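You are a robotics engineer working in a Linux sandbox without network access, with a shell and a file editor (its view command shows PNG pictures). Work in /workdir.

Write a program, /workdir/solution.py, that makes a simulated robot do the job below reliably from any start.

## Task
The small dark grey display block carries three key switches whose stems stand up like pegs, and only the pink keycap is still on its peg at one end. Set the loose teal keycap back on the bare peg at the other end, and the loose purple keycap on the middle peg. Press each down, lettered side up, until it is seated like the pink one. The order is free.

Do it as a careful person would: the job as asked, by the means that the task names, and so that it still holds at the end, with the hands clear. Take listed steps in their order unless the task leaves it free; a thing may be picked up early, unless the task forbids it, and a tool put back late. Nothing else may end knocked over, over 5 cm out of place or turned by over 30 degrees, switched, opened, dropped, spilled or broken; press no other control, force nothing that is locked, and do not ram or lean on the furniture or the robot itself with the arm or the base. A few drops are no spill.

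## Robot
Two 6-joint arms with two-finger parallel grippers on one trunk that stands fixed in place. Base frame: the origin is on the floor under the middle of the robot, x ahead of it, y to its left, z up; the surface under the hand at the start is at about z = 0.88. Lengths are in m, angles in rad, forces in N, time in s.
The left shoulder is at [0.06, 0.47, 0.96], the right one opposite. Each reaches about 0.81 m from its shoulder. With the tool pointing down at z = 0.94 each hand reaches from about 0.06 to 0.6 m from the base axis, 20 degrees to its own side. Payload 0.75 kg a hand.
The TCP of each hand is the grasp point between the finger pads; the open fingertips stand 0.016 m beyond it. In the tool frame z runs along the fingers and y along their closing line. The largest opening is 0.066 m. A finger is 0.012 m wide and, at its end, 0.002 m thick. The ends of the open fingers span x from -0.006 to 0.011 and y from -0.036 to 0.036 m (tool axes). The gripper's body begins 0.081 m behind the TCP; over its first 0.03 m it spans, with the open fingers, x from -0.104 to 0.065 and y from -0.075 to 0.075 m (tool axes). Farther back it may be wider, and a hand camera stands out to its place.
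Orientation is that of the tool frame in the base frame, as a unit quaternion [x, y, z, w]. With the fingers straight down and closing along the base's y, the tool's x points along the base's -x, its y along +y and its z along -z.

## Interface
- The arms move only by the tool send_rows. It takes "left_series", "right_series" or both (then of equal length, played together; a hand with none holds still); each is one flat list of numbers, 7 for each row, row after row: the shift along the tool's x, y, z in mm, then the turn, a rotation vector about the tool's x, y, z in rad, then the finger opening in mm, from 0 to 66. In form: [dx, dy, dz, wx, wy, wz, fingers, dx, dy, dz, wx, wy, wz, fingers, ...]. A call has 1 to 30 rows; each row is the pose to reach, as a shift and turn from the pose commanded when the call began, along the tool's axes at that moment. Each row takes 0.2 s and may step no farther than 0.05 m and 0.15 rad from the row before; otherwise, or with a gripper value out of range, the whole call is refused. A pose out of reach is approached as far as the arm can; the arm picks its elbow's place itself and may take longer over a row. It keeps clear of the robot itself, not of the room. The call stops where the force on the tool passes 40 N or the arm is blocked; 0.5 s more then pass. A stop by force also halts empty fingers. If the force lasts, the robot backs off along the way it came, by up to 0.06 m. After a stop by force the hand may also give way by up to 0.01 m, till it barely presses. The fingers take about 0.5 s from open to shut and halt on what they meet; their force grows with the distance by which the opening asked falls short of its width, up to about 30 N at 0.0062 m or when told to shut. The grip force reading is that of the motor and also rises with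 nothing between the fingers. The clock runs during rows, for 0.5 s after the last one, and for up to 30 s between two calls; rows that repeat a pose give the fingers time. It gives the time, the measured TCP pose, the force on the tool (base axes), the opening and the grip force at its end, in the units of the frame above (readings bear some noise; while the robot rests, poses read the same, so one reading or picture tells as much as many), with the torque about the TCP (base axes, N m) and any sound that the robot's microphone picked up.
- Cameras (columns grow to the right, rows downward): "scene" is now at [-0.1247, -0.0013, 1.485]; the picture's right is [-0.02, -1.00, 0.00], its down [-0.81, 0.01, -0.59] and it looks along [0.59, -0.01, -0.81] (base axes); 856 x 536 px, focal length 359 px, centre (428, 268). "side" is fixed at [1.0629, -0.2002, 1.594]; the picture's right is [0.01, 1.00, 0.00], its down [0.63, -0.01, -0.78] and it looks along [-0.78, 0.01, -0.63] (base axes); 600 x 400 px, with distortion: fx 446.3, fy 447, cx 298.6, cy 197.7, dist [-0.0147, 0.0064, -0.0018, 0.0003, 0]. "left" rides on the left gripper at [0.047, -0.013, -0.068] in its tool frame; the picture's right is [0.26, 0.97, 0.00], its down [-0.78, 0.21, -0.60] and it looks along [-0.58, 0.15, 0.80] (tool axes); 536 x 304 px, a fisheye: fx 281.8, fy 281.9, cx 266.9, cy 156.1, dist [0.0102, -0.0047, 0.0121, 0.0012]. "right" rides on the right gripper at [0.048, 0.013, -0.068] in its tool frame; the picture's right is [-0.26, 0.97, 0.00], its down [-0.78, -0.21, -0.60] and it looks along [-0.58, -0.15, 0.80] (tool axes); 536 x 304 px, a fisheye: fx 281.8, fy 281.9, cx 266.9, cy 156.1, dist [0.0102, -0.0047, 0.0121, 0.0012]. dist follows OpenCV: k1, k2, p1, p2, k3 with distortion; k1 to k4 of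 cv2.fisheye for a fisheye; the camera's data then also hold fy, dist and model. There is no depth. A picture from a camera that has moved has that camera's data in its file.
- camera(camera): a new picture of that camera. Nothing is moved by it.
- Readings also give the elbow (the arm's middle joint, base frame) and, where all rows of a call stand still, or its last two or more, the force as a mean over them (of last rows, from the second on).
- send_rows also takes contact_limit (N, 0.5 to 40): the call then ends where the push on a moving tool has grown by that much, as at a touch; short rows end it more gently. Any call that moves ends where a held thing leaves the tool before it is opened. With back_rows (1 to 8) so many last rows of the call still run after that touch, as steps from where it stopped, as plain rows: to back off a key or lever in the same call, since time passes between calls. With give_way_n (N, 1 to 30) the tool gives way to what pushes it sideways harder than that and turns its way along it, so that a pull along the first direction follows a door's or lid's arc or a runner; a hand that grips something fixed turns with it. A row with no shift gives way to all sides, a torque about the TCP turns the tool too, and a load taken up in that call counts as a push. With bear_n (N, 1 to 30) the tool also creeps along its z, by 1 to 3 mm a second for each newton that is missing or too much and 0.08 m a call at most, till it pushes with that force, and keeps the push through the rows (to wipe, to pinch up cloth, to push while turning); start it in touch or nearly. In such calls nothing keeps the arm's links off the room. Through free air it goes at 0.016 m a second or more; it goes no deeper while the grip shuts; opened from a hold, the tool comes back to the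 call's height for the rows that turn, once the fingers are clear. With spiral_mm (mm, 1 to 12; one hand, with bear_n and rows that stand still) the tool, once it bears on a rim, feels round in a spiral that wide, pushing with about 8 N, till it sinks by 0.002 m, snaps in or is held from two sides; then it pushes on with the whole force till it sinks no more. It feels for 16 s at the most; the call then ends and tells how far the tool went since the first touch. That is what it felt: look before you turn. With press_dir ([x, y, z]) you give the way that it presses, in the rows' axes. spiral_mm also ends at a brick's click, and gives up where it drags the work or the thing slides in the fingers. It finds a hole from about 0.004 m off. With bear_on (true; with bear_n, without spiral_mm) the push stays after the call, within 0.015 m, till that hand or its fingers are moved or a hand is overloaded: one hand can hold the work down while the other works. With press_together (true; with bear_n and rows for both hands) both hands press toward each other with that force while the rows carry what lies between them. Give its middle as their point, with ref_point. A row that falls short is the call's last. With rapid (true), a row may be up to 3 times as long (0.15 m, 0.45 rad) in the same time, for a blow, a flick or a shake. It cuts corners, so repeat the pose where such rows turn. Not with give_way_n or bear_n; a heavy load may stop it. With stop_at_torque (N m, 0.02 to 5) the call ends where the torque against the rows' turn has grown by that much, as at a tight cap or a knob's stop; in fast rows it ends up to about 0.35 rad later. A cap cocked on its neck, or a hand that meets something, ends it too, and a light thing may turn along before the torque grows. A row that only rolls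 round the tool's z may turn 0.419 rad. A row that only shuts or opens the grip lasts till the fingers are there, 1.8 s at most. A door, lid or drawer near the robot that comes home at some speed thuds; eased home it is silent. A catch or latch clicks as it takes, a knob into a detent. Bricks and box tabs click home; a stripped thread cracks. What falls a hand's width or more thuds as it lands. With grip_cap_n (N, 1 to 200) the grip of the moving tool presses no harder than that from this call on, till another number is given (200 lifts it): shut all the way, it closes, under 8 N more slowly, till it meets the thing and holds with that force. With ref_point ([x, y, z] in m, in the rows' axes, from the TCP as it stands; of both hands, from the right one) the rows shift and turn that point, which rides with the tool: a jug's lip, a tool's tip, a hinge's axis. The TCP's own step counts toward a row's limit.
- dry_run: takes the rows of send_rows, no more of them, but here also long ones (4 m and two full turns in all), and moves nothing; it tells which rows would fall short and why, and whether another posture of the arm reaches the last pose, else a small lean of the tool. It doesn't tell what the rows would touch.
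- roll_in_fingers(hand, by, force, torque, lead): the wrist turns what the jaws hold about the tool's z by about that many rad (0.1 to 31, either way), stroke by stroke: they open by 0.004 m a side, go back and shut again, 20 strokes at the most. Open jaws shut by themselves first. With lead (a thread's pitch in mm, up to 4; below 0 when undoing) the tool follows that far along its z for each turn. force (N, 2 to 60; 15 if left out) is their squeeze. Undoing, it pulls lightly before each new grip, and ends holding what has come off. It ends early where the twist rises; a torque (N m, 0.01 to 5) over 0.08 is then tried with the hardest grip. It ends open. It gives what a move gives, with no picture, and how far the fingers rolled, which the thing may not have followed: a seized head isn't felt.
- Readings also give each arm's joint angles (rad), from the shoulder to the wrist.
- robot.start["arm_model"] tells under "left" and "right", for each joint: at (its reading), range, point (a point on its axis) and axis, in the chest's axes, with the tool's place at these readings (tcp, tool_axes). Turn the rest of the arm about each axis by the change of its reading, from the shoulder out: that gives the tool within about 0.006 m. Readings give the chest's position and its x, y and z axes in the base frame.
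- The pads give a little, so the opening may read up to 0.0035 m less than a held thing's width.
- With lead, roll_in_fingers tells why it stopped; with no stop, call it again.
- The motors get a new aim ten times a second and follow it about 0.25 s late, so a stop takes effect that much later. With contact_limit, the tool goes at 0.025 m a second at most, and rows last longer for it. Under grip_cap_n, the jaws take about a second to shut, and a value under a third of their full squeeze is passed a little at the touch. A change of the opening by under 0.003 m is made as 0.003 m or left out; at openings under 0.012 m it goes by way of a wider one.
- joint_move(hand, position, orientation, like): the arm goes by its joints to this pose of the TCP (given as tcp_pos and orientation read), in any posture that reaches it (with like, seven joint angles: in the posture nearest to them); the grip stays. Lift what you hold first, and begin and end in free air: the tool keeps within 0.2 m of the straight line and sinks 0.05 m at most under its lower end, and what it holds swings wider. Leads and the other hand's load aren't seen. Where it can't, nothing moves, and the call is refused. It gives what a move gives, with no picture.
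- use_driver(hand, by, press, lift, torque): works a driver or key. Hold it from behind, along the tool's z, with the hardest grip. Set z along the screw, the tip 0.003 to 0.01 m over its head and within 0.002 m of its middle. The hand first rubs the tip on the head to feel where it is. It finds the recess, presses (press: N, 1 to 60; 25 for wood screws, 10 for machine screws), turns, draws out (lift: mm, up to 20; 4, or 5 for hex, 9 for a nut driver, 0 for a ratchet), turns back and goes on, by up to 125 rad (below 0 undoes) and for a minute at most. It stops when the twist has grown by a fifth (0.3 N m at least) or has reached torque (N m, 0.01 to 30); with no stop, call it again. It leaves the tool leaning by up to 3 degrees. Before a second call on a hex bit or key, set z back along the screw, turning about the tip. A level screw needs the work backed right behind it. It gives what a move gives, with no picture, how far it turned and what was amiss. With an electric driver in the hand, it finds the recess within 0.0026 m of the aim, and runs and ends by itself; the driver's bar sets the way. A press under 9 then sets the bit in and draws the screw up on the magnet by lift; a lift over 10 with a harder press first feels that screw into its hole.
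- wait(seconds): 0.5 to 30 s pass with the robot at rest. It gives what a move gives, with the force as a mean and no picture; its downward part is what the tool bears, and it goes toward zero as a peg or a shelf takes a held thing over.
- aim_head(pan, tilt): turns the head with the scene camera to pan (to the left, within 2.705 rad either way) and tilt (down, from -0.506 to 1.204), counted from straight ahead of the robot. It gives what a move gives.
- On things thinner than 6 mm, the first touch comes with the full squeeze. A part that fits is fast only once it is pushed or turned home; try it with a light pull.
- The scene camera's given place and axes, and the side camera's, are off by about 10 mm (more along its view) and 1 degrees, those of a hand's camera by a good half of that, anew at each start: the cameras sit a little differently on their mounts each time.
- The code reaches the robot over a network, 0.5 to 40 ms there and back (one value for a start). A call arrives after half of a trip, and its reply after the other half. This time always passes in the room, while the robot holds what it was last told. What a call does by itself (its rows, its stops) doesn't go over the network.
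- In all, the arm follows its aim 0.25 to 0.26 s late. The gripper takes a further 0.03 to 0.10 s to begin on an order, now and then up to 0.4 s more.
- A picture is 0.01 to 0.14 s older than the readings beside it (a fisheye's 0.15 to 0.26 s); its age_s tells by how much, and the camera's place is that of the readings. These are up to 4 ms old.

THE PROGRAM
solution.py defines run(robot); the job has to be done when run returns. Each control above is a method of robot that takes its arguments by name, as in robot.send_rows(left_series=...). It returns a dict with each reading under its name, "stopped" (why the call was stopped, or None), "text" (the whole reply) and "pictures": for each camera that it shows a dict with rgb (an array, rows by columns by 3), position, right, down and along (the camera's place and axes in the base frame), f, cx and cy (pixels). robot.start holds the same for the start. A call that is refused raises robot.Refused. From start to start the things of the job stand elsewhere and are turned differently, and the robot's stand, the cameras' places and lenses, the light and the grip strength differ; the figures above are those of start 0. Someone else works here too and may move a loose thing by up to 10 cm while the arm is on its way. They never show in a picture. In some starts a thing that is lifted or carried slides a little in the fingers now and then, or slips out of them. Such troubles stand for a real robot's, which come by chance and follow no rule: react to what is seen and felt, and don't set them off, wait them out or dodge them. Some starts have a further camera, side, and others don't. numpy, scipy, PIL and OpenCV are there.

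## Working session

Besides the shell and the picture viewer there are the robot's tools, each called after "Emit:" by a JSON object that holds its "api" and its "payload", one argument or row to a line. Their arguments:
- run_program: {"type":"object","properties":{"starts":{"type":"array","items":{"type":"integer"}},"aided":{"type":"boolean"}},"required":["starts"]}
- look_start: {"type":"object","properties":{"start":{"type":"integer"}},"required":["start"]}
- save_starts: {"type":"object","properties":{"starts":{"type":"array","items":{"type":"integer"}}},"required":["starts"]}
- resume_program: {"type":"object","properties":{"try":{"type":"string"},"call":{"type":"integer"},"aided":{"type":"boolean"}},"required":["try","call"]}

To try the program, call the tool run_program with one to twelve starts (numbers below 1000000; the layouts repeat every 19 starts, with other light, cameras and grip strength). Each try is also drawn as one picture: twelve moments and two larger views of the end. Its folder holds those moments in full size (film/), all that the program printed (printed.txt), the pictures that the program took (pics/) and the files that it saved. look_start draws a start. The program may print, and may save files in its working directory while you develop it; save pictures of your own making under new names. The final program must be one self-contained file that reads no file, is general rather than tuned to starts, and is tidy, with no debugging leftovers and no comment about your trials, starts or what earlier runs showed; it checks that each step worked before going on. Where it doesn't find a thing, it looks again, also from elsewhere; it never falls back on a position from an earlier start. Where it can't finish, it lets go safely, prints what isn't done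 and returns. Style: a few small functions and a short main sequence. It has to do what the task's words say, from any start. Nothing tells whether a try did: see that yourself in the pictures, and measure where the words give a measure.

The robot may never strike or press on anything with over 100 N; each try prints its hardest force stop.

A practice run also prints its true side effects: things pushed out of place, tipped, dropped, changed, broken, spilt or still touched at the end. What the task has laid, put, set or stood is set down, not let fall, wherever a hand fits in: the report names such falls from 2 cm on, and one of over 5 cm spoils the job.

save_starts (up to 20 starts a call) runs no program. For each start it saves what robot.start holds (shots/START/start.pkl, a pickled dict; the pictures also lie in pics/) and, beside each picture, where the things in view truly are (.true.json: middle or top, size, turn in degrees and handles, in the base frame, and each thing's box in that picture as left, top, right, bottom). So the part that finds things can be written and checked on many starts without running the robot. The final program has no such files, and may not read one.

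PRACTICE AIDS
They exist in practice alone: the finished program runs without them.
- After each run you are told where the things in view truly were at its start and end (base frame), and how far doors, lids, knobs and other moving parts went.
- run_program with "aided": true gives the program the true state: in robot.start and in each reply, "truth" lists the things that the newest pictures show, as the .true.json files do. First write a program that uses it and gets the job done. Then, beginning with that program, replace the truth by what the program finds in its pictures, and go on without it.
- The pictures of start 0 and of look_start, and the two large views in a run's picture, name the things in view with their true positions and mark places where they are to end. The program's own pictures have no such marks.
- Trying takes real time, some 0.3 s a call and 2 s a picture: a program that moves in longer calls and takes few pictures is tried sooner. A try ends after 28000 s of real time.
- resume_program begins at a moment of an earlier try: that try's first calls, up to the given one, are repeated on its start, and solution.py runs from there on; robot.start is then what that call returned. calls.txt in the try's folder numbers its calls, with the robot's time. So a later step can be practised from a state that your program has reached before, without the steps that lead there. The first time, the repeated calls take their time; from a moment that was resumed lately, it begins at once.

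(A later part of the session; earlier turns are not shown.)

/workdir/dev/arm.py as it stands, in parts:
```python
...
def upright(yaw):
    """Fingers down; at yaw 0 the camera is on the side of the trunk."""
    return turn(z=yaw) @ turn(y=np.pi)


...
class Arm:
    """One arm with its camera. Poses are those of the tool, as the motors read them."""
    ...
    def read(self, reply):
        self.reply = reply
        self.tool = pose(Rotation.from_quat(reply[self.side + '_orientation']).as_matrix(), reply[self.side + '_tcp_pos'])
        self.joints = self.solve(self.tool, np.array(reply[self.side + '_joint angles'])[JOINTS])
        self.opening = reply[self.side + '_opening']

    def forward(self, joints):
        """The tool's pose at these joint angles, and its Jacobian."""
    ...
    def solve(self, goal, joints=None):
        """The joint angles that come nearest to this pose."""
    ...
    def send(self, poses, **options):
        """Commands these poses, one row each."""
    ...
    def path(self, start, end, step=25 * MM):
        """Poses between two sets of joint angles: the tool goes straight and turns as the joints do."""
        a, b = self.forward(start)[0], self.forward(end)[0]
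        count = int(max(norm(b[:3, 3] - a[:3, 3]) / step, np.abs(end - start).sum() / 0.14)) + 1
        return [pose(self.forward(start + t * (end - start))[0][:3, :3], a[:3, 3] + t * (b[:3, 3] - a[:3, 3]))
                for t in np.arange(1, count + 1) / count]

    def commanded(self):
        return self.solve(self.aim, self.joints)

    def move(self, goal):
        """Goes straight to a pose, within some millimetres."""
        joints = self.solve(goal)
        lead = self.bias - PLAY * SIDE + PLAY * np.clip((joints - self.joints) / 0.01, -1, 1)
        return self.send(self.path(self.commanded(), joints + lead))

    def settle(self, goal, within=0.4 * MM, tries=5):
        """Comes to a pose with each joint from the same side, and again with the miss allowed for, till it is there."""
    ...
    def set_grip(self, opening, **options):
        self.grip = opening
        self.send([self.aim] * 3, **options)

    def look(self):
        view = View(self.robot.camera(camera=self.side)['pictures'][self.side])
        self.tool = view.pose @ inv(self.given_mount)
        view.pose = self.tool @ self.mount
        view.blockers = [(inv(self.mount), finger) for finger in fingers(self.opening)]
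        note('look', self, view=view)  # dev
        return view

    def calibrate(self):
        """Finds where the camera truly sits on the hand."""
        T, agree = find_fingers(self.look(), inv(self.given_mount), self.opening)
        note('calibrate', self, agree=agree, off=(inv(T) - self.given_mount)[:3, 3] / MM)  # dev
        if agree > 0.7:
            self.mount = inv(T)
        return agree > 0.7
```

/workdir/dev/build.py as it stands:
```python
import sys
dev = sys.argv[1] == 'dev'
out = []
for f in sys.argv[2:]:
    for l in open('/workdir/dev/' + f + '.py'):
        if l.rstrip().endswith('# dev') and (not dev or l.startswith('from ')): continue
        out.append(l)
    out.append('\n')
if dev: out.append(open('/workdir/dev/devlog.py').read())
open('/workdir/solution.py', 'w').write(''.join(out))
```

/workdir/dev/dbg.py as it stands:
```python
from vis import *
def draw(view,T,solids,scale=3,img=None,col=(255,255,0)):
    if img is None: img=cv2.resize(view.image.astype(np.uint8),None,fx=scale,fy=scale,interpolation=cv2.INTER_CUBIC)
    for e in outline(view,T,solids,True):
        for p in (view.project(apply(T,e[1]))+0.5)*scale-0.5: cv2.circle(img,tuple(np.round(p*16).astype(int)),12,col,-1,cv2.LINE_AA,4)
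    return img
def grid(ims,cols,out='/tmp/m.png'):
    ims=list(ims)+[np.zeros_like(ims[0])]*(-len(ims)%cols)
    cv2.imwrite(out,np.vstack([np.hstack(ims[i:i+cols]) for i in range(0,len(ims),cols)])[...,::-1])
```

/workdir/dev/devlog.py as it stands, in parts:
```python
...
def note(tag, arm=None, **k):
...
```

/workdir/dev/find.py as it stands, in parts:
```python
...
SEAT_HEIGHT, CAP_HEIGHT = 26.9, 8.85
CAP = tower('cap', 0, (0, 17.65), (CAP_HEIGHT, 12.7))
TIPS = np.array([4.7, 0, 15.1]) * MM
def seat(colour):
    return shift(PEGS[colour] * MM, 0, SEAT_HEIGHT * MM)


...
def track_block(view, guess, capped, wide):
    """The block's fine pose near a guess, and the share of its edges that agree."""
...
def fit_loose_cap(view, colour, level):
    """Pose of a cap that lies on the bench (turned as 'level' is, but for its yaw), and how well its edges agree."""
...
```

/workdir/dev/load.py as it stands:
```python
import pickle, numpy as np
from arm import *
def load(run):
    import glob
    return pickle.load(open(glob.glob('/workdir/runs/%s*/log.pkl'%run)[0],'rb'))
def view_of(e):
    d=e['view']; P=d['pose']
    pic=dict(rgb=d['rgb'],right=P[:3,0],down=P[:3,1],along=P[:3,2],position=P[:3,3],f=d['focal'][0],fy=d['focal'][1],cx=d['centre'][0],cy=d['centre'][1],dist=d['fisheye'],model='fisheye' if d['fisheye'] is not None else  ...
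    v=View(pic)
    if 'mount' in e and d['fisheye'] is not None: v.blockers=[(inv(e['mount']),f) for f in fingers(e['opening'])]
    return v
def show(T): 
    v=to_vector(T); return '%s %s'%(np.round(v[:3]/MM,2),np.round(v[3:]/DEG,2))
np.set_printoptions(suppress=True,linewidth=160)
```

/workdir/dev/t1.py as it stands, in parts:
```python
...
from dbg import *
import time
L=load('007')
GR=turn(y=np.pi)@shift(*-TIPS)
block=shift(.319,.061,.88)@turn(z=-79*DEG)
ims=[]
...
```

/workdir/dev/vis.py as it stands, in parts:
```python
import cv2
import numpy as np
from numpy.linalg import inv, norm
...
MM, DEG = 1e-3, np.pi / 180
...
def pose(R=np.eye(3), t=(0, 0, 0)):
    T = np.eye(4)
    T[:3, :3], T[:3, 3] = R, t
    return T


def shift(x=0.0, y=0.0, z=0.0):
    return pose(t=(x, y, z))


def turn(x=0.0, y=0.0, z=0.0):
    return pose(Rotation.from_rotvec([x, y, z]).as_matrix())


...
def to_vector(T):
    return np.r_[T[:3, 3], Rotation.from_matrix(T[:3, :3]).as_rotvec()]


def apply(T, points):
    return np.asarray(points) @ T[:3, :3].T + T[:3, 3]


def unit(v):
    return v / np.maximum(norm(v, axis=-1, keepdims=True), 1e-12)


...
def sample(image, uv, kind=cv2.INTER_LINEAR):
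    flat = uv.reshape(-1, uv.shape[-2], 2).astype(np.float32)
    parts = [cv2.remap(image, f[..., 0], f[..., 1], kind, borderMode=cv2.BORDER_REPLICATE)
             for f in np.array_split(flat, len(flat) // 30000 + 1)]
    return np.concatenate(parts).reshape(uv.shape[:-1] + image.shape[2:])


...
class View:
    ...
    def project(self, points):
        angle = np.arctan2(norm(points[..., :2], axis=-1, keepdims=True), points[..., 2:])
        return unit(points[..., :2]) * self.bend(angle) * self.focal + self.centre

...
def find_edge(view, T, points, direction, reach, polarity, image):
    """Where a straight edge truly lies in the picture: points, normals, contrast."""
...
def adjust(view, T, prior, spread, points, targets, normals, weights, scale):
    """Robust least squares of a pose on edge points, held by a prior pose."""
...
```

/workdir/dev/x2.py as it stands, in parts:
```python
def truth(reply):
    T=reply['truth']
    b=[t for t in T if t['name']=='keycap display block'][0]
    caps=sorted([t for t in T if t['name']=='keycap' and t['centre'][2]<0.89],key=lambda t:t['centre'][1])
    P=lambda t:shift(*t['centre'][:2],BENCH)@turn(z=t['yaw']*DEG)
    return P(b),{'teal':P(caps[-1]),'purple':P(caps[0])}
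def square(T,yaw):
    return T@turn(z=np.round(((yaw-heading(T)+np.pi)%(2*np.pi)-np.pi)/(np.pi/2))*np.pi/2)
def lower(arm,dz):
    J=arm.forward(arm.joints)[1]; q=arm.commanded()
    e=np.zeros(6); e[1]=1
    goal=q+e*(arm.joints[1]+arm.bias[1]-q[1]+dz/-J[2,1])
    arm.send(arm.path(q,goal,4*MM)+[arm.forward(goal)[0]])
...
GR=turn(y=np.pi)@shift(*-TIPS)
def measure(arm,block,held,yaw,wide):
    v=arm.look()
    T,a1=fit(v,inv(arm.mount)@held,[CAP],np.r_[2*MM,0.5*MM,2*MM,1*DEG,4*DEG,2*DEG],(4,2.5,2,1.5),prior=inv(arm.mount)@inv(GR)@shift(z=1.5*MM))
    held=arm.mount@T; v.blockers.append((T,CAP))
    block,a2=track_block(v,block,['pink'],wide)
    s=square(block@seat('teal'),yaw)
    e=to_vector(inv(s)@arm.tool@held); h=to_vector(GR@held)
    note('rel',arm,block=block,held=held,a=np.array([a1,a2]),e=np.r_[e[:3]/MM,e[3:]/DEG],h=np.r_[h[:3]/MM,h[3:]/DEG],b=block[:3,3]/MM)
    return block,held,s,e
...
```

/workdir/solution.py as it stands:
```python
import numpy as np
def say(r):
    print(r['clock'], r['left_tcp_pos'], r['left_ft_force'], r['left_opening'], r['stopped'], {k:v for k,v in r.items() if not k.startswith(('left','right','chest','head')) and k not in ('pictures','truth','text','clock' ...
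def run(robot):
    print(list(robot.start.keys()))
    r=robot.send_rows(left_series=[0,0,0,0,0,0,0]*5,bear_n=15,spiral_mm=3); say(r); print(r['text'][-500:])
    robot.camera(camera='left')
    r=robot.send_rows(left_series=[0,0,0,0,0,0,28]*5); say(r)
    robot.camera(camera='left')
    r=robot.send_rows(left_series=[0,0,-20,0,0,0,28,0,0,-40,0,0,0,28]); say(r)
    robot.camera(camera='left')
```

View /tmp/m.png

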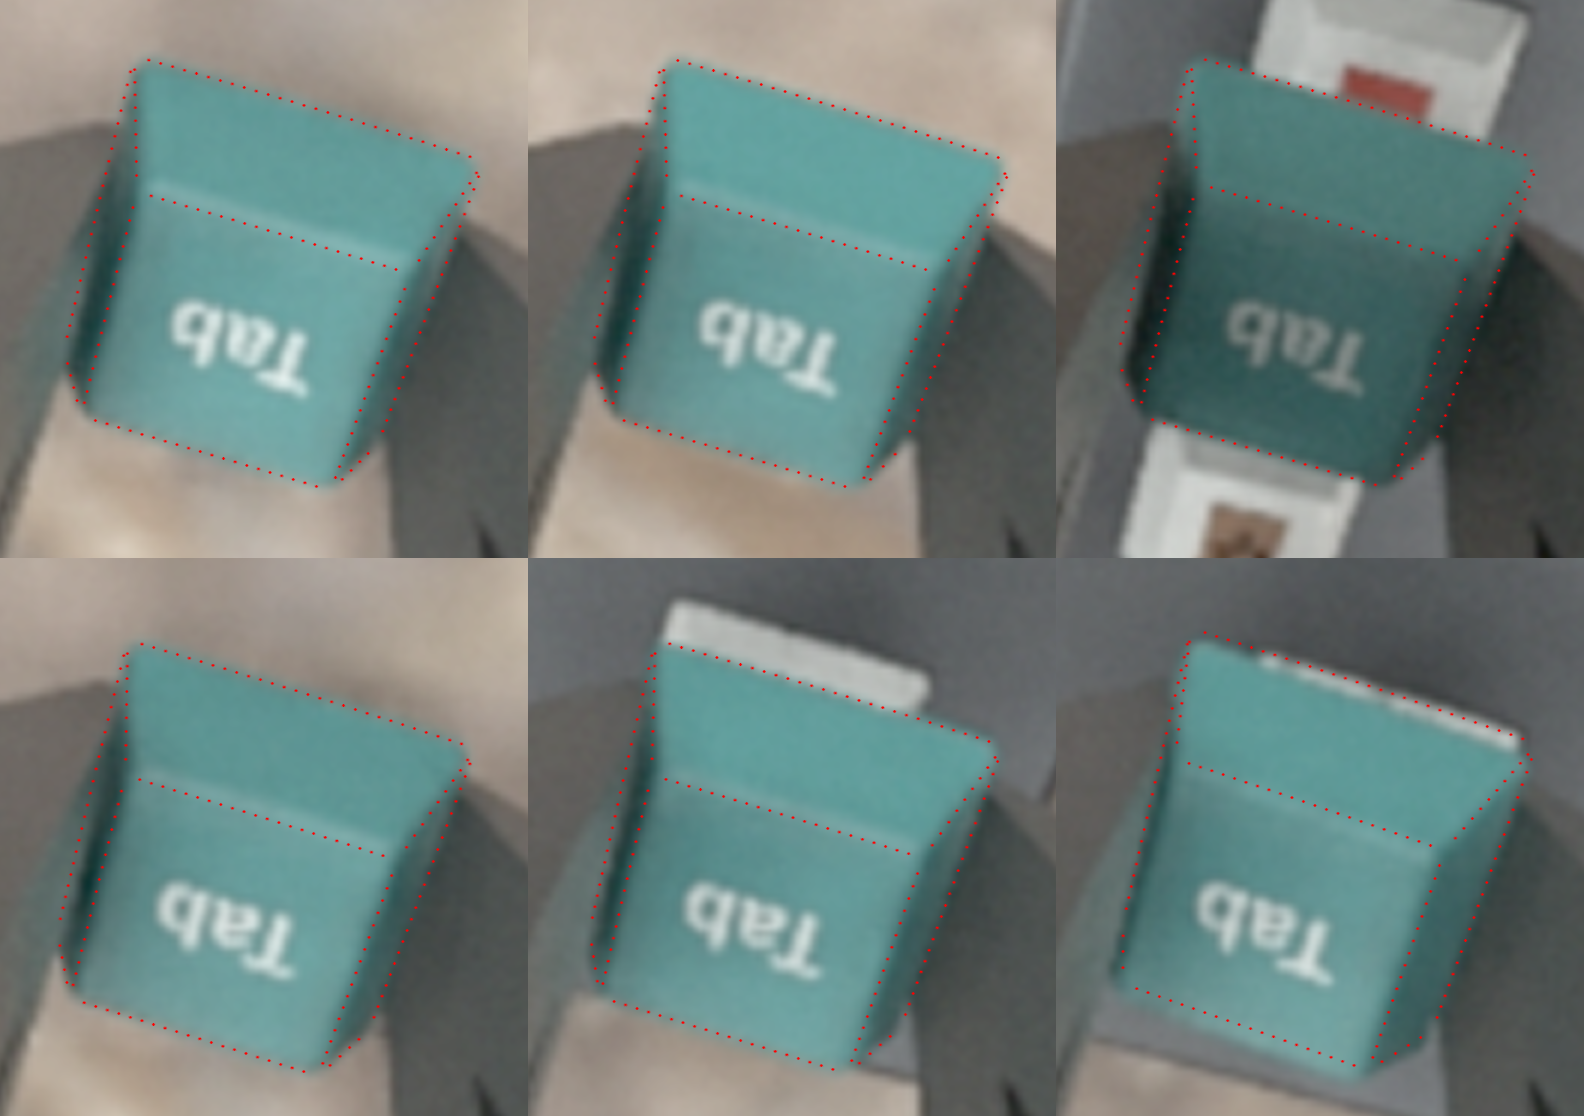

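```bash
cd /workdir/dev; cat >> find.py <<'EOF'


def face_points(half):
    steps = np.arange(-half, half + 0.01, 0.25)
    return MM * np.stack(np.broadcast_arrays(steps[None], steps[:, None], CAP_HEIGHT), -1)


def lettering(view, T, half=4.75):
    """The cap's top, seen square on, with its shading taken out."""
    red = np.log(view.image[..., :2].sum(2) + 20)
    detail = cv2.GaussianBlur(red, (0, 0), 0.8) - cv2.GaussianBlur(red, (0, 0), 2.0)
    face = sample(detail, view.project(apply(T, face_points(half))), cv2.INTER_CUBIC)
    return (face - face.mean()) / (face.std() + 1e-6)


def lettering_marks(view, T, letters):
    """Where the letters' strokes truly lie in the picture: points, places, normals, weights; and the likeness."""
    points, face = face_points(4.75), lettering(view, T)
    uv = view.project(apply(T, points))
    steps = np.stack([np.gradient(uv, axis=1), np.gradient(uv, axis=0)], -2)
    slope = np.linalg.solve(steps, np.stack(np.gradient((face + letters) / 2)[::-1], -1)[..., None])[..., 0]
    steep = norm(slope, axis=-1)
    use = steep > 0.35 * steep.max()
    normals = unit(slope[use])
    places = uv[use] + ((letters - face)[use] / steep[use])[:, None] * normals
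    return (points[use], places, normals, (steep[use] / steep.max()) ** 2), np.mean(face * letters)


def fit_held_cap(view, T, letters, prior):
    """Pose (camera frame) of the cap in the fingers, from its letters and its near and far edge; and the likeness."""
    match = cv2.matchTemplate(lettering(view, T, 9.75), letters, cv2.TM_CCOEFF_NORMED)
    x, y = (np.array(cv2.minMaxLoc(match)[3]) - 20) * 0.25
    T = T @ shift(x * MM, 0, 0) @ turn(x=-y / CAP_HEIGHT)
    spread, along = np.r_[3 * MM, 0.1 * MM, 3 * MM, 10 * DEG, 10 * DEG, 1 * DEG], np.array([0, 1.0, 0])
    for reach in (5, 3, 2, 1.5, 1.5):
        marks, likeness = lettering_marks(view, T, letters)
        parts = [marks]
        for x, z, half in ((-8.82, 0, 7.5), (6.35, CAP_HEIGHT, 5)):
            points = MM * (np.array([x, 0, z]) + np.linspace(-half, half, 24)[:, None] * along)
            uv, normals, peak = find_edge(view, T, points, along, reach, 0, view.image)
            parts.append((points, uv, normals, peak ** 2 / (peak ** 2 + 12 ** 2)))
        T, _, _ = adjust(view, T, prior, spread, *[np.concatenate(p) for p in zip(*parts)], max(0.5, reach / 4))
    return T, likeness
EOF
cat > t9.py <<'EOF'
from load import *
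from dbg import *
GR=turn(y=np.pi)@shift(*-TIPS)
def run(name,i0,idx):
    L=load(name); e=L[i0]; v0=view_of(e)
    T0=inv(v0.pose)@L[i0+1]['T']; letters=lettering(v0,T0)
    prior=inv(e['mount'])@inv(GR)
    print(name,'before',show(GR@e['mount']@T0))
    for i in idx:
        v=view_of(L[i]); T,a=fit_held_cap(v,prior,letters,prior)
        out='%d %s ncc %.3f'%(i,show(GR@e['mount']@T),a)
        if i+1<len(L) and L[i+1]['tag']=='rel':
            s=L[i+1]['block']@seat('teal')@turn(z=np.pi/2); out+=' rel '+show(inv(s)@v.pose@T)+' tip %.1f'%((inv(s)@L[i]['tool']@inv(GR))[2,3]/MM)
        print(out)
run('007',23,(26,28,30,35,37,40,43))
run('008',19,(22,25,35,41,49,61,64,68,72,76,80,84,88,91))
EOF
python3 t9.py
```

```text
007 before [-0.54 -0.62 -0.09] [ 0.08 -0.47  0.26]
26 [-0.55 -0.02  2.47] [ 8.34 -1.88  0.33] ncc 0.955
28 [-0.46 -0.02  2.25] [ 8.07 -1.57  0.22] ncc 0.958
30 [-0.5  -0.01  2.24] [ 8.21 -1.64  0.62] ncc 0.956
35 [-0.56 -0.02  2.37] [ 8.33 -1.5   0.52] ncc 0.956
37 [-0.34 -0.01  1.76] [ 7.77 -0.84  0.15] ncc 0.956
40 [-0.29  0.    1.6 ] [ 7.69 -0.58  0.08] ncc 0.954
43 [-0.43 -0.02  1.93] [ 7.94 -0.83  0.2 ] ncc 0.957
008 before [ 0.98 -0.51  0.06] [ 0.16 -0.85  0.42]
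22 [ 0.78 -0.03  2.81] [10.5  -1.85  0.49] ncc 0.962
25 [ 0.74 -0.03  2.8 ] [10.53 -1.72  0.86] ncc 0.960 rel [ 3.24  1.94 23.54] [ 9.31 -0.11 -0.82] tip 20.8
35 [ 0.73 -0.03  2.82] [10.64 -1.52  0.65] ncc 0.963 rel [-3.05  0.43 11.72] [10.39  0.2   3.56] tip 8.9
41 [ 0.9  -0.02  2.52] [10.41 -1.64  0.73] ncc 0.964 rel [0.64 2.56 3.65] [ 8.84 -5.29  4.05] tip 1.1
49 [ 0.79 -0.03  2.67] [10.56 -1.38  0.66] ncc 0.965 rel [-0.99 -0.14  5.39] [ 9.48 -0.71  3.87] tip 2.7
61 [ 0.77 -0.04  2.67] [10.67 -1.3   0.85] ncc 0.969 rel [-0.88  0.84  3.99] [9.66 0.36 3.26] tip 1.3
64 [ 0.86 -0.02  2.27] [10.33 -0.48  0.65] ncc 0.970 rel [-0.95  0.59  2.75] [9.83 0.93 3.22] tip 0.5
68 [-1.13 -0.06  4.96] [13.17  2.98  1.57] ncc 0.939 rel [-3.15  0.18  3.2 ] [12.19  5.04  4.04] tip -1.8
72 [-0.1  -0.04  3.56] [11.89  1.2   1.03] ncc 0.964 rel [-2.6  -0.41  1.19] [10.84  3.22  3.56] tip -2.4
76 [-0.28 -0.05  3.74] [12.18  1.65  1.27] ncc 0.965 rel [-2.5  -1.46  1.05] [10.98  3.71  3.75] tip -2.7
80 [-0.66 -0.07  4.81] [16.85  2.28  2.23] ncc 0.953 rel [-2.63 -2.63  1.3 ] [15.87  4.43  4.61] tip -3.5
84 [-0.62 -0.05  4.96] [17.73  1.87  2.27] ncc 0.961 rel [-2.59 -2.51  1.12] [16.81  4.02  4.65] tip -3.9
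88 [-0.63 -0.06  5.11] [18.22  1.64  2.37] ncc 0.959 rel [-2.45 -2.44  0.94] [17.51  3.91  4.7 ] tip -4.2
91 [-0.94 -0.07  5.55] [18.6   2.06  2.6 ] ncc 0.954 rel [-2.74 -2.71  1.86] [17.6   4.17  4.79] tip -3.7
```

```bash
cd /workdir/dev; python3 - <<'EOF'
s=open('x2.py').read()
open('xbase.py','w').write(s[:s.index('def measure')])
EOF
cat > x3.py <<'EOF'
def report(arm,letters,tag):
    prior=inv(arm.mount)@inv(GR)
    T,a=fit_held_cap(arm.look(),prior,letters,prior); h=to_vector(GR@arm.mount@T)
    note('held '+tag,arm,a=float(a),h=np.r_[h[:3]/MM,h[3:]/DEG],op=arm.opening/MM,f=arm.reply['left_gripper_force'])
def run(robot):
    block,caps=truth(robot.start)
    left,right=Arm(robot,'left'),Arm(robot,'right')
    right.move(shift(.33,-.33,1.05)@upright(0))
    arm=left; arm.calibrate()
    cap=square(caps['teal'],0)
    arm.move(cap@shift(z=.05)@GR); arm.set_grip(26)
    T,agree=fit_loose_cap(arm.look(),'teal',cap); cap=square(T,0)
    arm.settle(cap@shift(z=.015)@GR,1*MM)
    for h in (0,1.5,3,4.5,-2):
        T,agree=fit_loose_cap(arm.look(),'teal',cap); cap=square(T,0)
        arm.settle(cap@shift(z=max(h,1.5)*MM)@GR,.6*MM)
        if h<=0: lower(arm,(1.5-h)*MM)
        v=arm.look(); T,agree=fit_loose_cap(v,'teal',cap); cap=square(T,0); letters=lettering(v,inv(v.pose)@cap)
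        d=to_vector(GR@inv(arm.tool)@cap); note('held before',arm,h=np.r_[d[:3]/MM,d[3:]/DEG],agree=agree)
        for f in (4,8,15,200):
            arm.set_grip(0,grip_cap_n=f); report(arm,letters,str(f))
        arm.set_grip(26)
        arm.move(shift(z=.02)@arm.tool)
EOF
cd ..; python3 dev/build.py dev vis find arm xbase x3
```

```text
(no output)
```

Emit:
{"api": "run_program", "payload": {
  "starts": [1],
  "aided": true
}}

```text
start 1: the program ran to its end; ended at 78 s after 81 calls; force stops 0; side effects: none; picture: runs/010_start1/film.png
truly, at the start (base frame, m): keycap display block middle [0.319, 0.061, 0.893], turned -79.0 degrees; keycap middle [0.325, 0.03, 0.911], turned -79.0 degrees; keycap middle [0.38, -0.07, 0.884], turned -90.0 degrees; keycap middle [0.4, 0.15, 0.884], turned -90.0 degrees; divider strip middle [0.65, 0.193, 0.881], turned -91.0 degrees; red test key middle [0.55, -0.386, 0.915], slid to -0.0 (shut 0.0, open 0.004)
truly, at the end (base frame, m): keycap display block middle [0.319, 0.061, 0.893], turned -79.0 degrees; keycap middle [0.4, 0.148, 0.884], turned -94.0 degrees; keycap middle [0.325, 0.03, 0.911], turned -79.0 degrees; keycap middle [0.38, -0.07, 0.884], turned -90.0 degrees; red test key middle [0.55, -0.386, 0.915], slid to -0.0 (shut 0.0, open 0.004); yellow test key middle [0.55, -0.41, 0.915], slid to -0.0 (shut 0.0, open 0.004); divider strip middle [0.65, 0.193, 0.881], turned -91.0 degrees; green test key middle [0.55, -0.434, 0.915], slid to -0.0 (shut 0.0, open 0.004); blue test key middle [0.55, -0.458, 0.915], slid to -0.0 (shut 0.0, open 0.004); number-pad switch plate middle [0.7, 0.044, 0.881], turned -89.0 degrees; key tester middle [0.58, -0.43, 0.894], turned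 -90.0 degrees; key tester switch middle [0.598, -0.474, 0.908], turned to 9.0 degrees (shut 9.0, open -9.0); five-light frame plate middle [0.664, 0.39, 0.882], turned -91.0 degrees; red-stem key switch middle [0.584, -0.562, 0.892], turned -91.0 degrees; switch tray middle [0.565, -0.6, 0.889], turned -88.0 degrees; blue-stem key switch middle [0.546, -0.64, 0.892], turned -71.0 degrees
truly, parts that move: red test key slides from 0 (shut) to 4 (open) mm: -0 at the start, -0 to -0 on the way, -0 at the end; blue test key slides from 0 (shut) to 4 (open) mm: -0 at the start, -0 to -0 on the way, -0 at the end; yellow test key slides from 0 (shut) to 4 (open) mm: -0 at the start, -0 to -0 on the way, -0 at the end; green test key slides from 0 (shut) to 4 (open) mm: -0 at the start, -0 to -0 on the way, -0 at the end; key tester switch turns from 9 (shut) to -9 (open) degrees: 9 at the start, 9 to 9 on the way, 9 at the end
```

```bash
cd /workdir; grep "held" runs/010_start1/log.txt | cut -c1-200; grep -A14 "held before" runs/010_start1/log.txt | grep send | head -14 | cut -c1-150
```

```text
15 held before {h: [-0.05, -1.01, 0.12, 0.32, -0.69, 0.3], agree: 0.91}
18 held 4 {a: 0.98, h: [0.1, -0.01, 1.65, -5.19, -2.01, 0.08], op: 17.4, f: 3.1}
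21 held 8 {a: 0.98, h: [0.08, -0.01, 1.69, -5.14, -2.08, 0.17], op: 17.0, f: 7.9}
24 held 15 {a: 0.97, h: [0.05, -0.02, 1.7, -4.89, -1.92, 0.18], op: 16.6, f: 15.8}
27 held 200 {a: 0.98, h: [0.06, -0.02, 1.69, -4.79, -1.92, 0.09], op: 16.3, f: 32.1}
42 held before {h: [0.47, -0.73, -5.79, 0.07, 0.28, 0.26], agree: 0.99}
45 held 4 {a: 0.98, h: [0.3, -0.03, -5.23, 0.22, -0.74, 0.41], op: 13.8, f: 4.0}
48 held 8 {a: 0.97, h: [0.24, -0.02, -5.04, 0.44, -0.79, 0.33], op: 13.3, f: 9.1}
51 held 15 {a: 0.97, h: [0.27, -0.03, -5.09, 0.28, -0.7, 0.38], op: 13.1, f: 15.6}
54 held 200 {a: 0.97, h: [0.25, -0.03, -4.94, 0.34, -0.9, 0.4], op: 12.8, f: 32.2}
61 held before {h: [-0.68, -0.59, -8.71, 0.09, 0.34, 0.21], agree: 0.98}
64 held 4 {a: 0.17, h: [-3.73, 0.02, 1.75, -11.5, -16.24, -1.78], op: 0.0, f: 22.0}
67 held 8 {a: 0.19, h: [-3.84, 0.02, 2.09, -11.15, -16.05, -1.64], op: 0.0, f: 22.0}
70 held 15 {a: 0.19, h: [-3.75, 0.02, 1.78, -11.54, -16.02, -1.8], op: 0.0, f: 21.6}
73 held 200 {a: 0.22, h: [-4.27, 0.02, 3.48, -10.29, -15.24, -1.61], op: 0.0, f: 22.0}
80 held before {h: [-0.96, -0.76, -8.26, 0.07, 0.21, 0.1], agree: 0.98}
83 held 4 {a: 0.22, h: [-4.55, 0.02, 3.2, -10.52, -13.0, -1.74], op: 0.0, f: 9.7}
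86 held 8 {a: 0.23, h: [-4.68, 0.02, 3.6, -9.74, -13.61, -1.72], op: 0.0, f: 9.2}
89 held 15 {a: 0.21, h: [-4.34, 0.03, 2.42, -11.17, -12.54, -1.88], op: 0.0, f: 9.2}
92 held 200 {a: 0.22, h: [-4.4, 0.02, 2.71, -10.84, -12.84, -1.87], op: 0.0, f: 9.1}
106 held before {h: [-0.93, -1.09, -1.15, 0.48, -0.67, 0.18], agree: 0.97}
109 held 4 {a: 0.97, h: [-1.85, -0.02, 1.05, 5.99, -0.83, -0.44], op: 17.4, f: 4.8}
112 held 8 {a: 0.97, h: [-1.88, -0.02, 1.15, 5.85, -0.88, -0.43], op: 17.0, f: 7.9}
115 held 15 {a: 0.97, h: [-1.85, -0.02, 1.14, 5.7, -0.91, -0.42], op: 16.8, f: 16.2}
118 held 200 {a: 0.96, h: [-1.87, -0.02, 1.24, 5.83, -0.96, -0.3], op: 16.3, f: 31.9}
16 send l t17.4 p[405.5, 150.6, 895.0] lag[-0.4, -1.3, 5.2] F[-8.9, 9.0, 1.7] op17.4 g3.1  {grip_cap_n: 4}
19 send l t18.6 p[405.5, 150.4, 895.0] lag[-0.4, -1.5, 5.2] F[-2.4, 2.0, 5.2] op17.0 g7.9  {grip_cap_n: 8}
22 send l t19.8 p[405.5, 150.3, 895.0] lag[-0.4, -1.6, 5.2] F[-2.0, 2.6, 5.1] op16.6 g15.8  {grip_cap_n: 15}
25 send l t21.1 p[405.5, 150.1, 895.0] lag[-0.4, -1.8, 5.2] F[6.0, -7.4, 10.1] op16.3 g32.1  {grip_cap_n: 200}
28 send l t22.5 p[405.7, 150.5, 895.0] lag[-0.2, -1.4, 5.2] F[0.9, -0.1, 6.5] op26.4 g0.4  
29 send l t23.4 p[404.9, 151.7, 910.1] lag[-2.5, 1.9, -16.4] F[-0.5, 2.1, -8.1] op26.4 g0.1  
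43 send l t34.5 p[404.6, 152.5, 901.0] lag[-1.8, 0.1, -3.1] F[-1.1, -0.8, -0.1] op13.8 g4.0  {grip_cap_n: 4}
46 send l t35.7 p[404.9, 152.2, 900.9] lag[-1.5, -0.2, -3.2] F[4.5, -4.8, 1.1] op13.3 g9.1  {grip_cap_n: 8}
49 send l t36.9 p[404.6, 152.5, 901.8] lag[-1.8, 0.1, -2.3] F[-10.0, 9.1, 0.1] op13.1 g15.6  {grip_cap_n: 15}
52 send l t38.1 p[405.1, 151.8, 901.7] lag[-1.3, -0.6, -2.4] F[5.3, -5.8, 1.9] op12.8 g32.2  {grip_cap_n: 200}
55 send l t39.5 p[404.9, 151.9, 901.9] lag[-1.5, -0.5, -2.2] F[-7.4, 7.4, -3.2] op25.8 g0.0  
56 send l t40.4 p[403.6, 152.9, 918.6] lag[-3.0, 1.0, -15.1] F[-1.6, 0.7, -8.2] op25.8 g0.0  
62 send l t44.8 p[406.7, 152.5, 903.8] lag[-0.4, -0.9, -2.2] F[-1.9, 2.3, -0.9] op0.0 g22.0  {grip_cap_n: 4}
65 send l t46.0 p[406.7, 152.5, 903.8] lag[-0.4, -0.9, -2.2] F[-2.1, 1.7, -0.8] op0.0 g22.0  {grip_cap_n: 8}
```

```bash
cd /workdir; sed -n '5,15p;30,42p;57,61p;76,80p;94,106p' runs/010_start1/log.txt | cut -c1-170
```

```text
4 send l t8.7 p[403.6, 151.0, 944.3] lag[-2.7, 0.6, 1.1] F[-9.3, 7.0, -0.5] op25.9 g0.1  
5 look 
6 send l t10.6 p[407.1, 150.9, 912.3] lag[-0.6, -0.7, -2.3] F[-4.0, 3.5, -1.2] op25.9 g0.1  
7 settle {miss: [-0.21, -1.02, 2.93], turn: [0.22, -0.18, -0.11], bias: [1.87, 7.21, 7.9, 2.51, -6.65, 1.67]}
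8 send l t12.3 p[407.5, 152.4, 910.3] lag[-0.4, 0.1, -2.2] F[-6.8, 5.7, -3.0] op25.9 g0.1  
9 settle {miss: [0.19, 0.48, 0.93], turn: [0.1, 0.05, -0.11], bias: [3.11, 8.65, 7.79, 1.2, -7.5, 1.92]}
10 look 
11 send l t14.2 p[405.7, 151.0, 895.3] lag[-1.0, -0.1, -2.8] F[-4.3, 4.5, -2.2] op25.9 g0.2  
12 settle {miss: [-0.55, -0.09, -0.35], turn: [0.11, -0.01, 0.04], bias: [2.81, 9.85, 4.93, 0.32, -4.8, 2.31]}
13 send l t15.5 p[405.8, 151.4, 894.6] lag[-0.1, -0.5, 4.8] F[-0.6, 1.7, 6.3] op25.9 g0.1  
14 look 
29 send l t23.4 p[404.9, 151.7, 910.1] lag[-2.5, 1.9, -16.4] F[-0.5, 2.1, -8.1] op26.4 g0.1  
30 look 
31 send l t25.3 p[405.2, 151.4, 902.2] lag[-1.8, -0.1, -2.4] F[-5.0, 4.6, -0.9] op26.4 g0.0  
32 settle {miss: [-0.95, -0.05, 0.37], turn: [-0.08, 0.01, -0.03], bias: [1.57, 11.17, 3.61, 0.85, -5.58, 0.59]}
33 send l t27.0 p[407.2, 151.3, 901.9] lag[-0.5, -0.2, -2.4] F[-1.7, 2.4, -1.0] op26.4 g0.1  
34 settle {miss: [1.05, -0.15, 0.07], turn: [-0.08, 0.01, -0.03], bias: [2.22, 8.72, 7.88, 1.44, -8.14, 0.79]}
35 send l t28.7 p[406.8, 151.1, 902.2] lag[-0.1, -0.5, -2.0] F[-2.7, 4.5, -2.4] op26.4 g0.1  
36 settle {miss: [0.65, -0.35, 0.37], turn: [0.15, 0.01, -0.03], bias: [3.11, 8.16, 9.79, -0.06, -8.27, 1.83]}
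37 send l t30.5 p[406.3, 150.7, 901.7] lag[-0.2, -1.2, -2.3] F[-1.9, 1.3, -1.1] op26.4 g0.1  
38 settle {miss: [0.15, -0.75, -0.13], turn: [0.04, 0.13, -0.02], bias: [3.05, 6.09, 12.93, -1.56, -10.15, 1.94]}
39 send l t32.2 p[405.1, 151.8, 900.7] lag[-1.3, -0.6, -3.4] F[-3.1, 3.2, -3.2] op26.4 g0.0  
40 settle {miss: [-1.05, 0.35, -1.13], turn: [-0.08, -0.1, 0.09], bias: [1.72, 7.71, 7.42, 0.04, -6.02, 1.11]}
41 look 
56 send l t40.4 p[403.6, 152.9, 918.6] lag[-3.0, 1.0, -15.1] F[-1.6, 0.7, -8.2] op25.8 g0.0  
57 look 
58 send l t42.3 p[406.7, 152.5, 903.6] lag[-0.4, -0.9, -2.4] F[-1.1, 1.7, -2.0] op25.8 g0.0  
59 settle {miss: [0.55, -0.16, 0.62], turn: [0.05, -0.12, 0.0], bias: [1.83, 7.98, 8.52, 0.72, -5.91, 1.1]}
60 look 
75 send l t50.7 p[405.8, 153.1, 918.7] lag[-2.2, 0.4, -16.6] F[-0.4, -0.5, -7.9] op25.9 g0.1  
76 look 
77 send l t52.5 p[406.9, 153.4, 903.1] lag[-0.2, -0.7, -2.1] F[-2.4, 2.3, -2.3] op25.9 g0.0  
78 settle {miss: [0.39, 0.12, 0.45], turn: [-0.0, 0.0, 0.32], bias: [2.34, 7.82, 9.89, 0.74, -7.16, 5.55]}
79 look 
93 send l t60.2 p[406.9, 153.8, 903.8] lag[-0.2, -0.3, -1.4] F[-1.0, 1.6, 0.3] op25.9 g0.1  
94 send l t61.1 p[406.0, 154.6, 918.7] lag[-1.9, 0.7, -16.1] F[-2.6, 0.0, -7.9] op25.9 g0.1  
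95 look 
96 send l t63.2 p[406.4, 148.3, 899.8] lag[-1.7, 0.2, -2.5] F[-10.9, 9.3, -3.5] op25.9 g0.0  
97 settle {miss: [-1.35, 0.9, -0.16], turn: [-0.18, 0.17, -0.1], bias: [1.82, 9.43, 6.7, 1.02, -8.57, 3.72]}
98 send l t64.9 p[408.6, 147.2, 899.9] lag[-0.4, -0.3, -2.5] F[-1.2, 2.0, -1.0] op25.9 g0.1  
99 settle {miss: [0.85, -0.2, -0.06], turn: [0.04, -0.18, 0.01], bias: [2.01, 8.99, 7.33, 2.14, -6.73, 3.74]}
100 send l t66.6 p[408.3, 147.1, 900.2] lag[-0.1, -0.6, -2.2] F[-3.8, 5.0, -2.0] op25.9 g0.0  
101 settle {miss: [0.55, -0.3, 0.24], turn: [0.05, 0.05, -0.1], bias: [2.58, 7.73, 10.06, 1.29, -8.25, 3.37]}
102 send l t68.3 p[408.1, 147.5, 900.2] lag[0.1, -0.4, -2.1] F[-0.7, 1.6, -0.4] op25.9 g0.1  
103 settle {miss: [0.35, 0.1, 0.24], turn: [-0.06, 0.17, -0.1], bias: [3.33, 6.12, 13.33, 0.53, -11.93, 3.17]}
104 send l t69.7 p[408.0, 147.8, 896.2] lag[1.0, -1.1, 4.9] F[0.9, -0.4, 4.8] op25.9 g0.1  
105 look 
```

```bash
cd /workdir/dev; cat > t10.py <<'EOF'
from load import *
from dbg import *
L=load('010'); ims=[]
for i in (5,10,14,30,41,57,76,95):
    v=view_of(L[i]); T,a=fit_loose_cap(v,'teal',shift(.4,.15,.88)); print(i,show(T),round(a,2))
    ims.append(draw(v,inv(v.pose)@T,[CAP],4,col=(255,0,0))[10*4:150*4,235*4:335*4])
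grid(ims,4)
EOF
python3 t10.py
```

```text
5 [401.91 152.94 879.4 ] [2.05 1.33 0.69] 0.93
10 [401.17 151.71 879.23] [2.2  1.16 0.75] 0.92
14 [400.99 150.75 879.67] [2.69 0.6  0.93] 0.91
30 [401.29 152.   885.31] [2.12 0.5  1.  ] 0.96
41 [400.63 152.04 879.88] [2.22 0.49 1.21] 0.99
57 [401.2  153.25 884.99] [2.07 0.73 1.51] 0.96
76 [401.57 153.93 883.2 ] [2.21 0.49 1.3 ] 0.96
95 [402.85 148.17 883.48] [ 1.16  0.7  -2.46] 0.92
```

View /tmp/m.png

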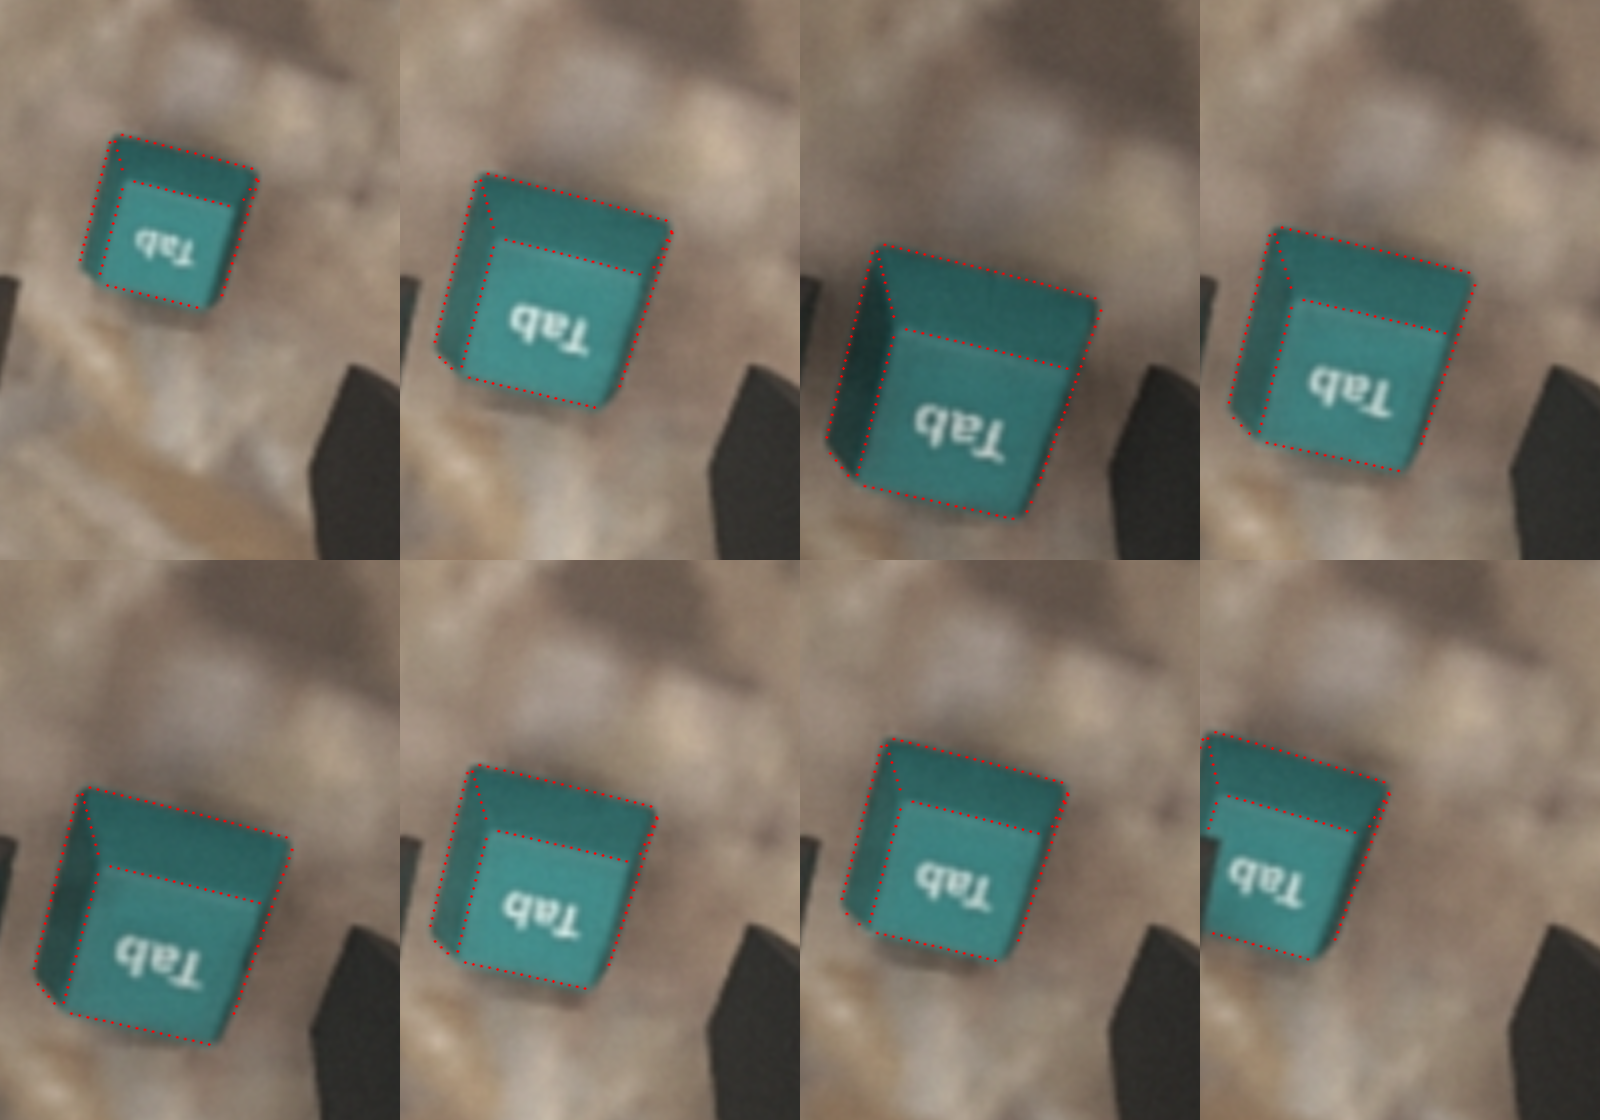

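```bash
cd /workdir/dev; cat > t11.py <<'EOF'
from load import *
import sys
L=load(sys.argv[1])
st=pickle.load(open('/workdir/shots/1/start.pkl','rb'))
class R: start=st
arm=Arm(R,'left')
for i,e in enumerate(L):
    if e['tag']=='send' and e['side']=='left' and i>=int(sys.argv[2]):
        q=e['joints']; qa=arm.solve(e['aim'],q); J=arm.forward(q)[1]
        print(i,np.round((qa-q)*1000,1),np.round(q*1000,1),e['reply'].get('left_mean force'),e['reply']['left_moment'])
print(np.round(J,3))
EOF
python3 t11.py 008 55
```

```text
55 [-1.7 -7.3  5.8  2.4 -4.1 -0.1] [ 965.7  402.1 1482.3    3.4 1265.7 1194.6] None [0.3, 0.27, 0.06]
57 [ 2.8 -3.6  0.7  0.7 -0.8 -1.4] [ 959.8  396.1 1491.1    5.3 1259.3 1196. ] None [-0.44, -0.3, -0.01]
59 [-1.3 -3.8  2.5  3.3 -4.3 -2.2] [ 966.5  398.1 1486.8    1.5 1264.1 1195.9] None [-0.09, -0.11, -0.01]
63 [-0.1 17.2  2.8  1.4 -3.  -0.4] [ 965.3  400.7 1486.5    3.4 1262.8 1194.2] None [0.24, 0.26, 0.03]
66 [ 0.2 19.7  5.6 -3.1 -4.  -2.6] [ 965.   407.  1483.8    8.  1263.8 1196.4] [-3.02, 4.52, 9.45] [0.39, 0.26, 0.05]
70 [-0.5 28.3  4.1 -4.1 -0.5 -3. ] [ 965.7  407.2 1485.2    9.  1260.4 1196.8] [-4.77, 7.04, 11.29] [0.29, 0.25, 0.0]
74 [-0.2 34.2  7.2 -5.1  0.9 -0.4] [ 965.4  410.  1482.1    9.9 1258.9 1194.2] [-2.28, 2.77, 15.4] [0.22, 0.43, 0.04]
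78 [-0.9 35.1 15.6 -5.  -4.2 -1.1] [ 966.1  417.9 1473.7    9.8 1264.  1194.9] [-7.18, 9.22, 13.73] [-0.44, -0.14, 0.06]
82 [-0.6 43.7 15.1 -5.  -3.5 -0.8] [ 965.8  418.  1474.2    9.8 1263.4 1194.6] [-2.45, 1.94, 21.42] [0.17, 0.27, 0.02]
86 [-0.8 50.8 16.8 -4.  -5.3 -1.4] [ 966.   419.7 1472.6    8.8 1265.1 1195.2] [-6.11, 8.84, 21.51] [-0.39, -0.12, -0.03]
90 [-1.   4.5 16.4 -5.  -4.9  0.7] [ 966.2  417.9 1472.9    9.8 1264.7 1193.1] [3.36, -5.62, 9.87] [0.17, 0.17, 0.0]
93 [-0.5  5.9 10.7 -5.8 -3.2  1.5] [ 965.7  416.6 1478.7   10.7 1263.  1192.3] [1.35, -3.62, 5.24] [0.13, 0.09, 0.06]
95 [ -0.6 -28.   -8.2   4.2   5.3   1.6] [ 967.6  382.2 1380.     5.5 1404.9 1194.5] None [-0.29, -0.31, -0.03]
[[-0.377 -0.    -0.146 -0.162 -0.113  0.   ]
 [-0.258  0.     0.211 -0.112  0.164  0.   ]
 [-0.    -0.457 -0.29   0.001  0.005 -0.   ]
 [ 0.     0.824  0.824 -0.557  0.823  0.019]
 [ 0.     0.567  0.567  0.809  0.568 -0.018]
 [-1.     0.    -0.     0.19  -0.006  1.   ]]
```

```bash
cd /workdir/dev; python3 - <<'EOF'
s=open('arm.py').read()
s=s.replace("""    def look(self):
        view""","""    def look(self):
        time.sleep(0.5)
        view""")
open('arm.py','w').write(s)
s=open('vis.py').read()
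s=s.replace("import cv2\n","import time\n\nimport cv2\n",1)
open('vis.py','w').write(s)
EOF
cat > x4.py <<'EOF'
K=np.array([1e9,210,330,1e9,1e9,1e9])
def measure(arm,block,letters,held,yaw,wide):
    v=arm.look(); prior=inv(arm.mount)@inv(GR)@shift(z=-4*MM)
    T,a1=fit_held_cap(v,inv(arm.mount)@held,letters,prior)
    held=arm.mount@T; v.blockers.append((T,CAP))
    block,a2=track_block(v,block,['pink'],wide)
    s=square(block@seat('teal'),yaw)
    e=to_vector(inv(s)@arm.tool@held); h=to_vector(GR@held)
    note('rel',arm,block=block,held=held,a=np.array([a1,a2]),e=np.r_[e[:3]/MM,e[3:]/DEG],h=np.r_[h[:3]/MM,h[3:]/DEG],b=block[:3,3]/MM)
    return block,held,s,e
def pick(arm,cap):
    arm.move(cap@shift(z=.05)@GR); arm.set_grip(26)
    for h in (.015,.004):
        v=arm.look(); T,agree=fit_loose_cap(v,'teal',cap); cap=square(T,0); note('cap',arm,T=cap,agree=agree,v=to_vector(cap)[:3]/MM,r=to_vector(cap)[3:]/DEG)
        arm.settle(cap@shift(z=h)@GR,.8*MM)
    v=arm.look(); T,agree=fit_loose_cap(v,'teal',cap); cap=square(T,0); held=inv(arm.tool)@cap; letters=lettering(v,inv(v.pose)@cap)
    note('cap',arm,T=cap,agree=agree,v=to_vector(GR@held)[:3]/MM,r=to_vector(GR@held)[3:]/DEG)
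    arm.set_grip(0); arm.look()
    arm.move(shift(z=.05)@arm.tool)
    return held,letters
def run(robot):
    block,caps=truth(robot.start)
    left,right=Arm(robot,'left'),Arm(robot,'right')
    right.move(shift(.33,-.33,1.05)@upright(0))
    arm=left; arm.calibrate()
    held,letters=pick(arm,square(caps['teal'],0))
    s=square(block@seat('teal'),0)
    arm.move(s@shift(z=.022)@inv(held))
    block,held,s,e=measure(arm,block,letters,held,0,True)
    for h in (10,5,5,5,5):
        arm.settle(s@shift(z=h*MM)@inv(held),(1 if h>5 else .4)*MM)
        block,held,s,e=measure(arm,block,letters,held,0,False)
        if h<6 and norm(e[:2])<.4*MM: break
    rest=arm.commanded(); J=arm.forward(arm.joints)[1]
    base=rest.copy(); base[1]=arm.joints[1]+arm.bias[1]
    for dz,F in ((2,0),(4,0),(6,0),(6,4),(6,8),(6,12),(6,16),(6,22),(6,28),(0,0)):
        q=base-J[2]*F/K; q[1]+=dz*MM/-J[2,1]
        arm.send(arm.path(arm.commanded(),q,4*MM)+[arm.forward(q)[0]]*2)
        block,held,s,e=measure(arm,block,letters,held,0,False)
    arm.set_grip(26); arm.look()
    arm.move(shift(z=.05)@arm.tool); arm.look()
EOF
cd ..; python3 dev/build.py dev vis find arm xbase x4
```

```text
(no output)
```

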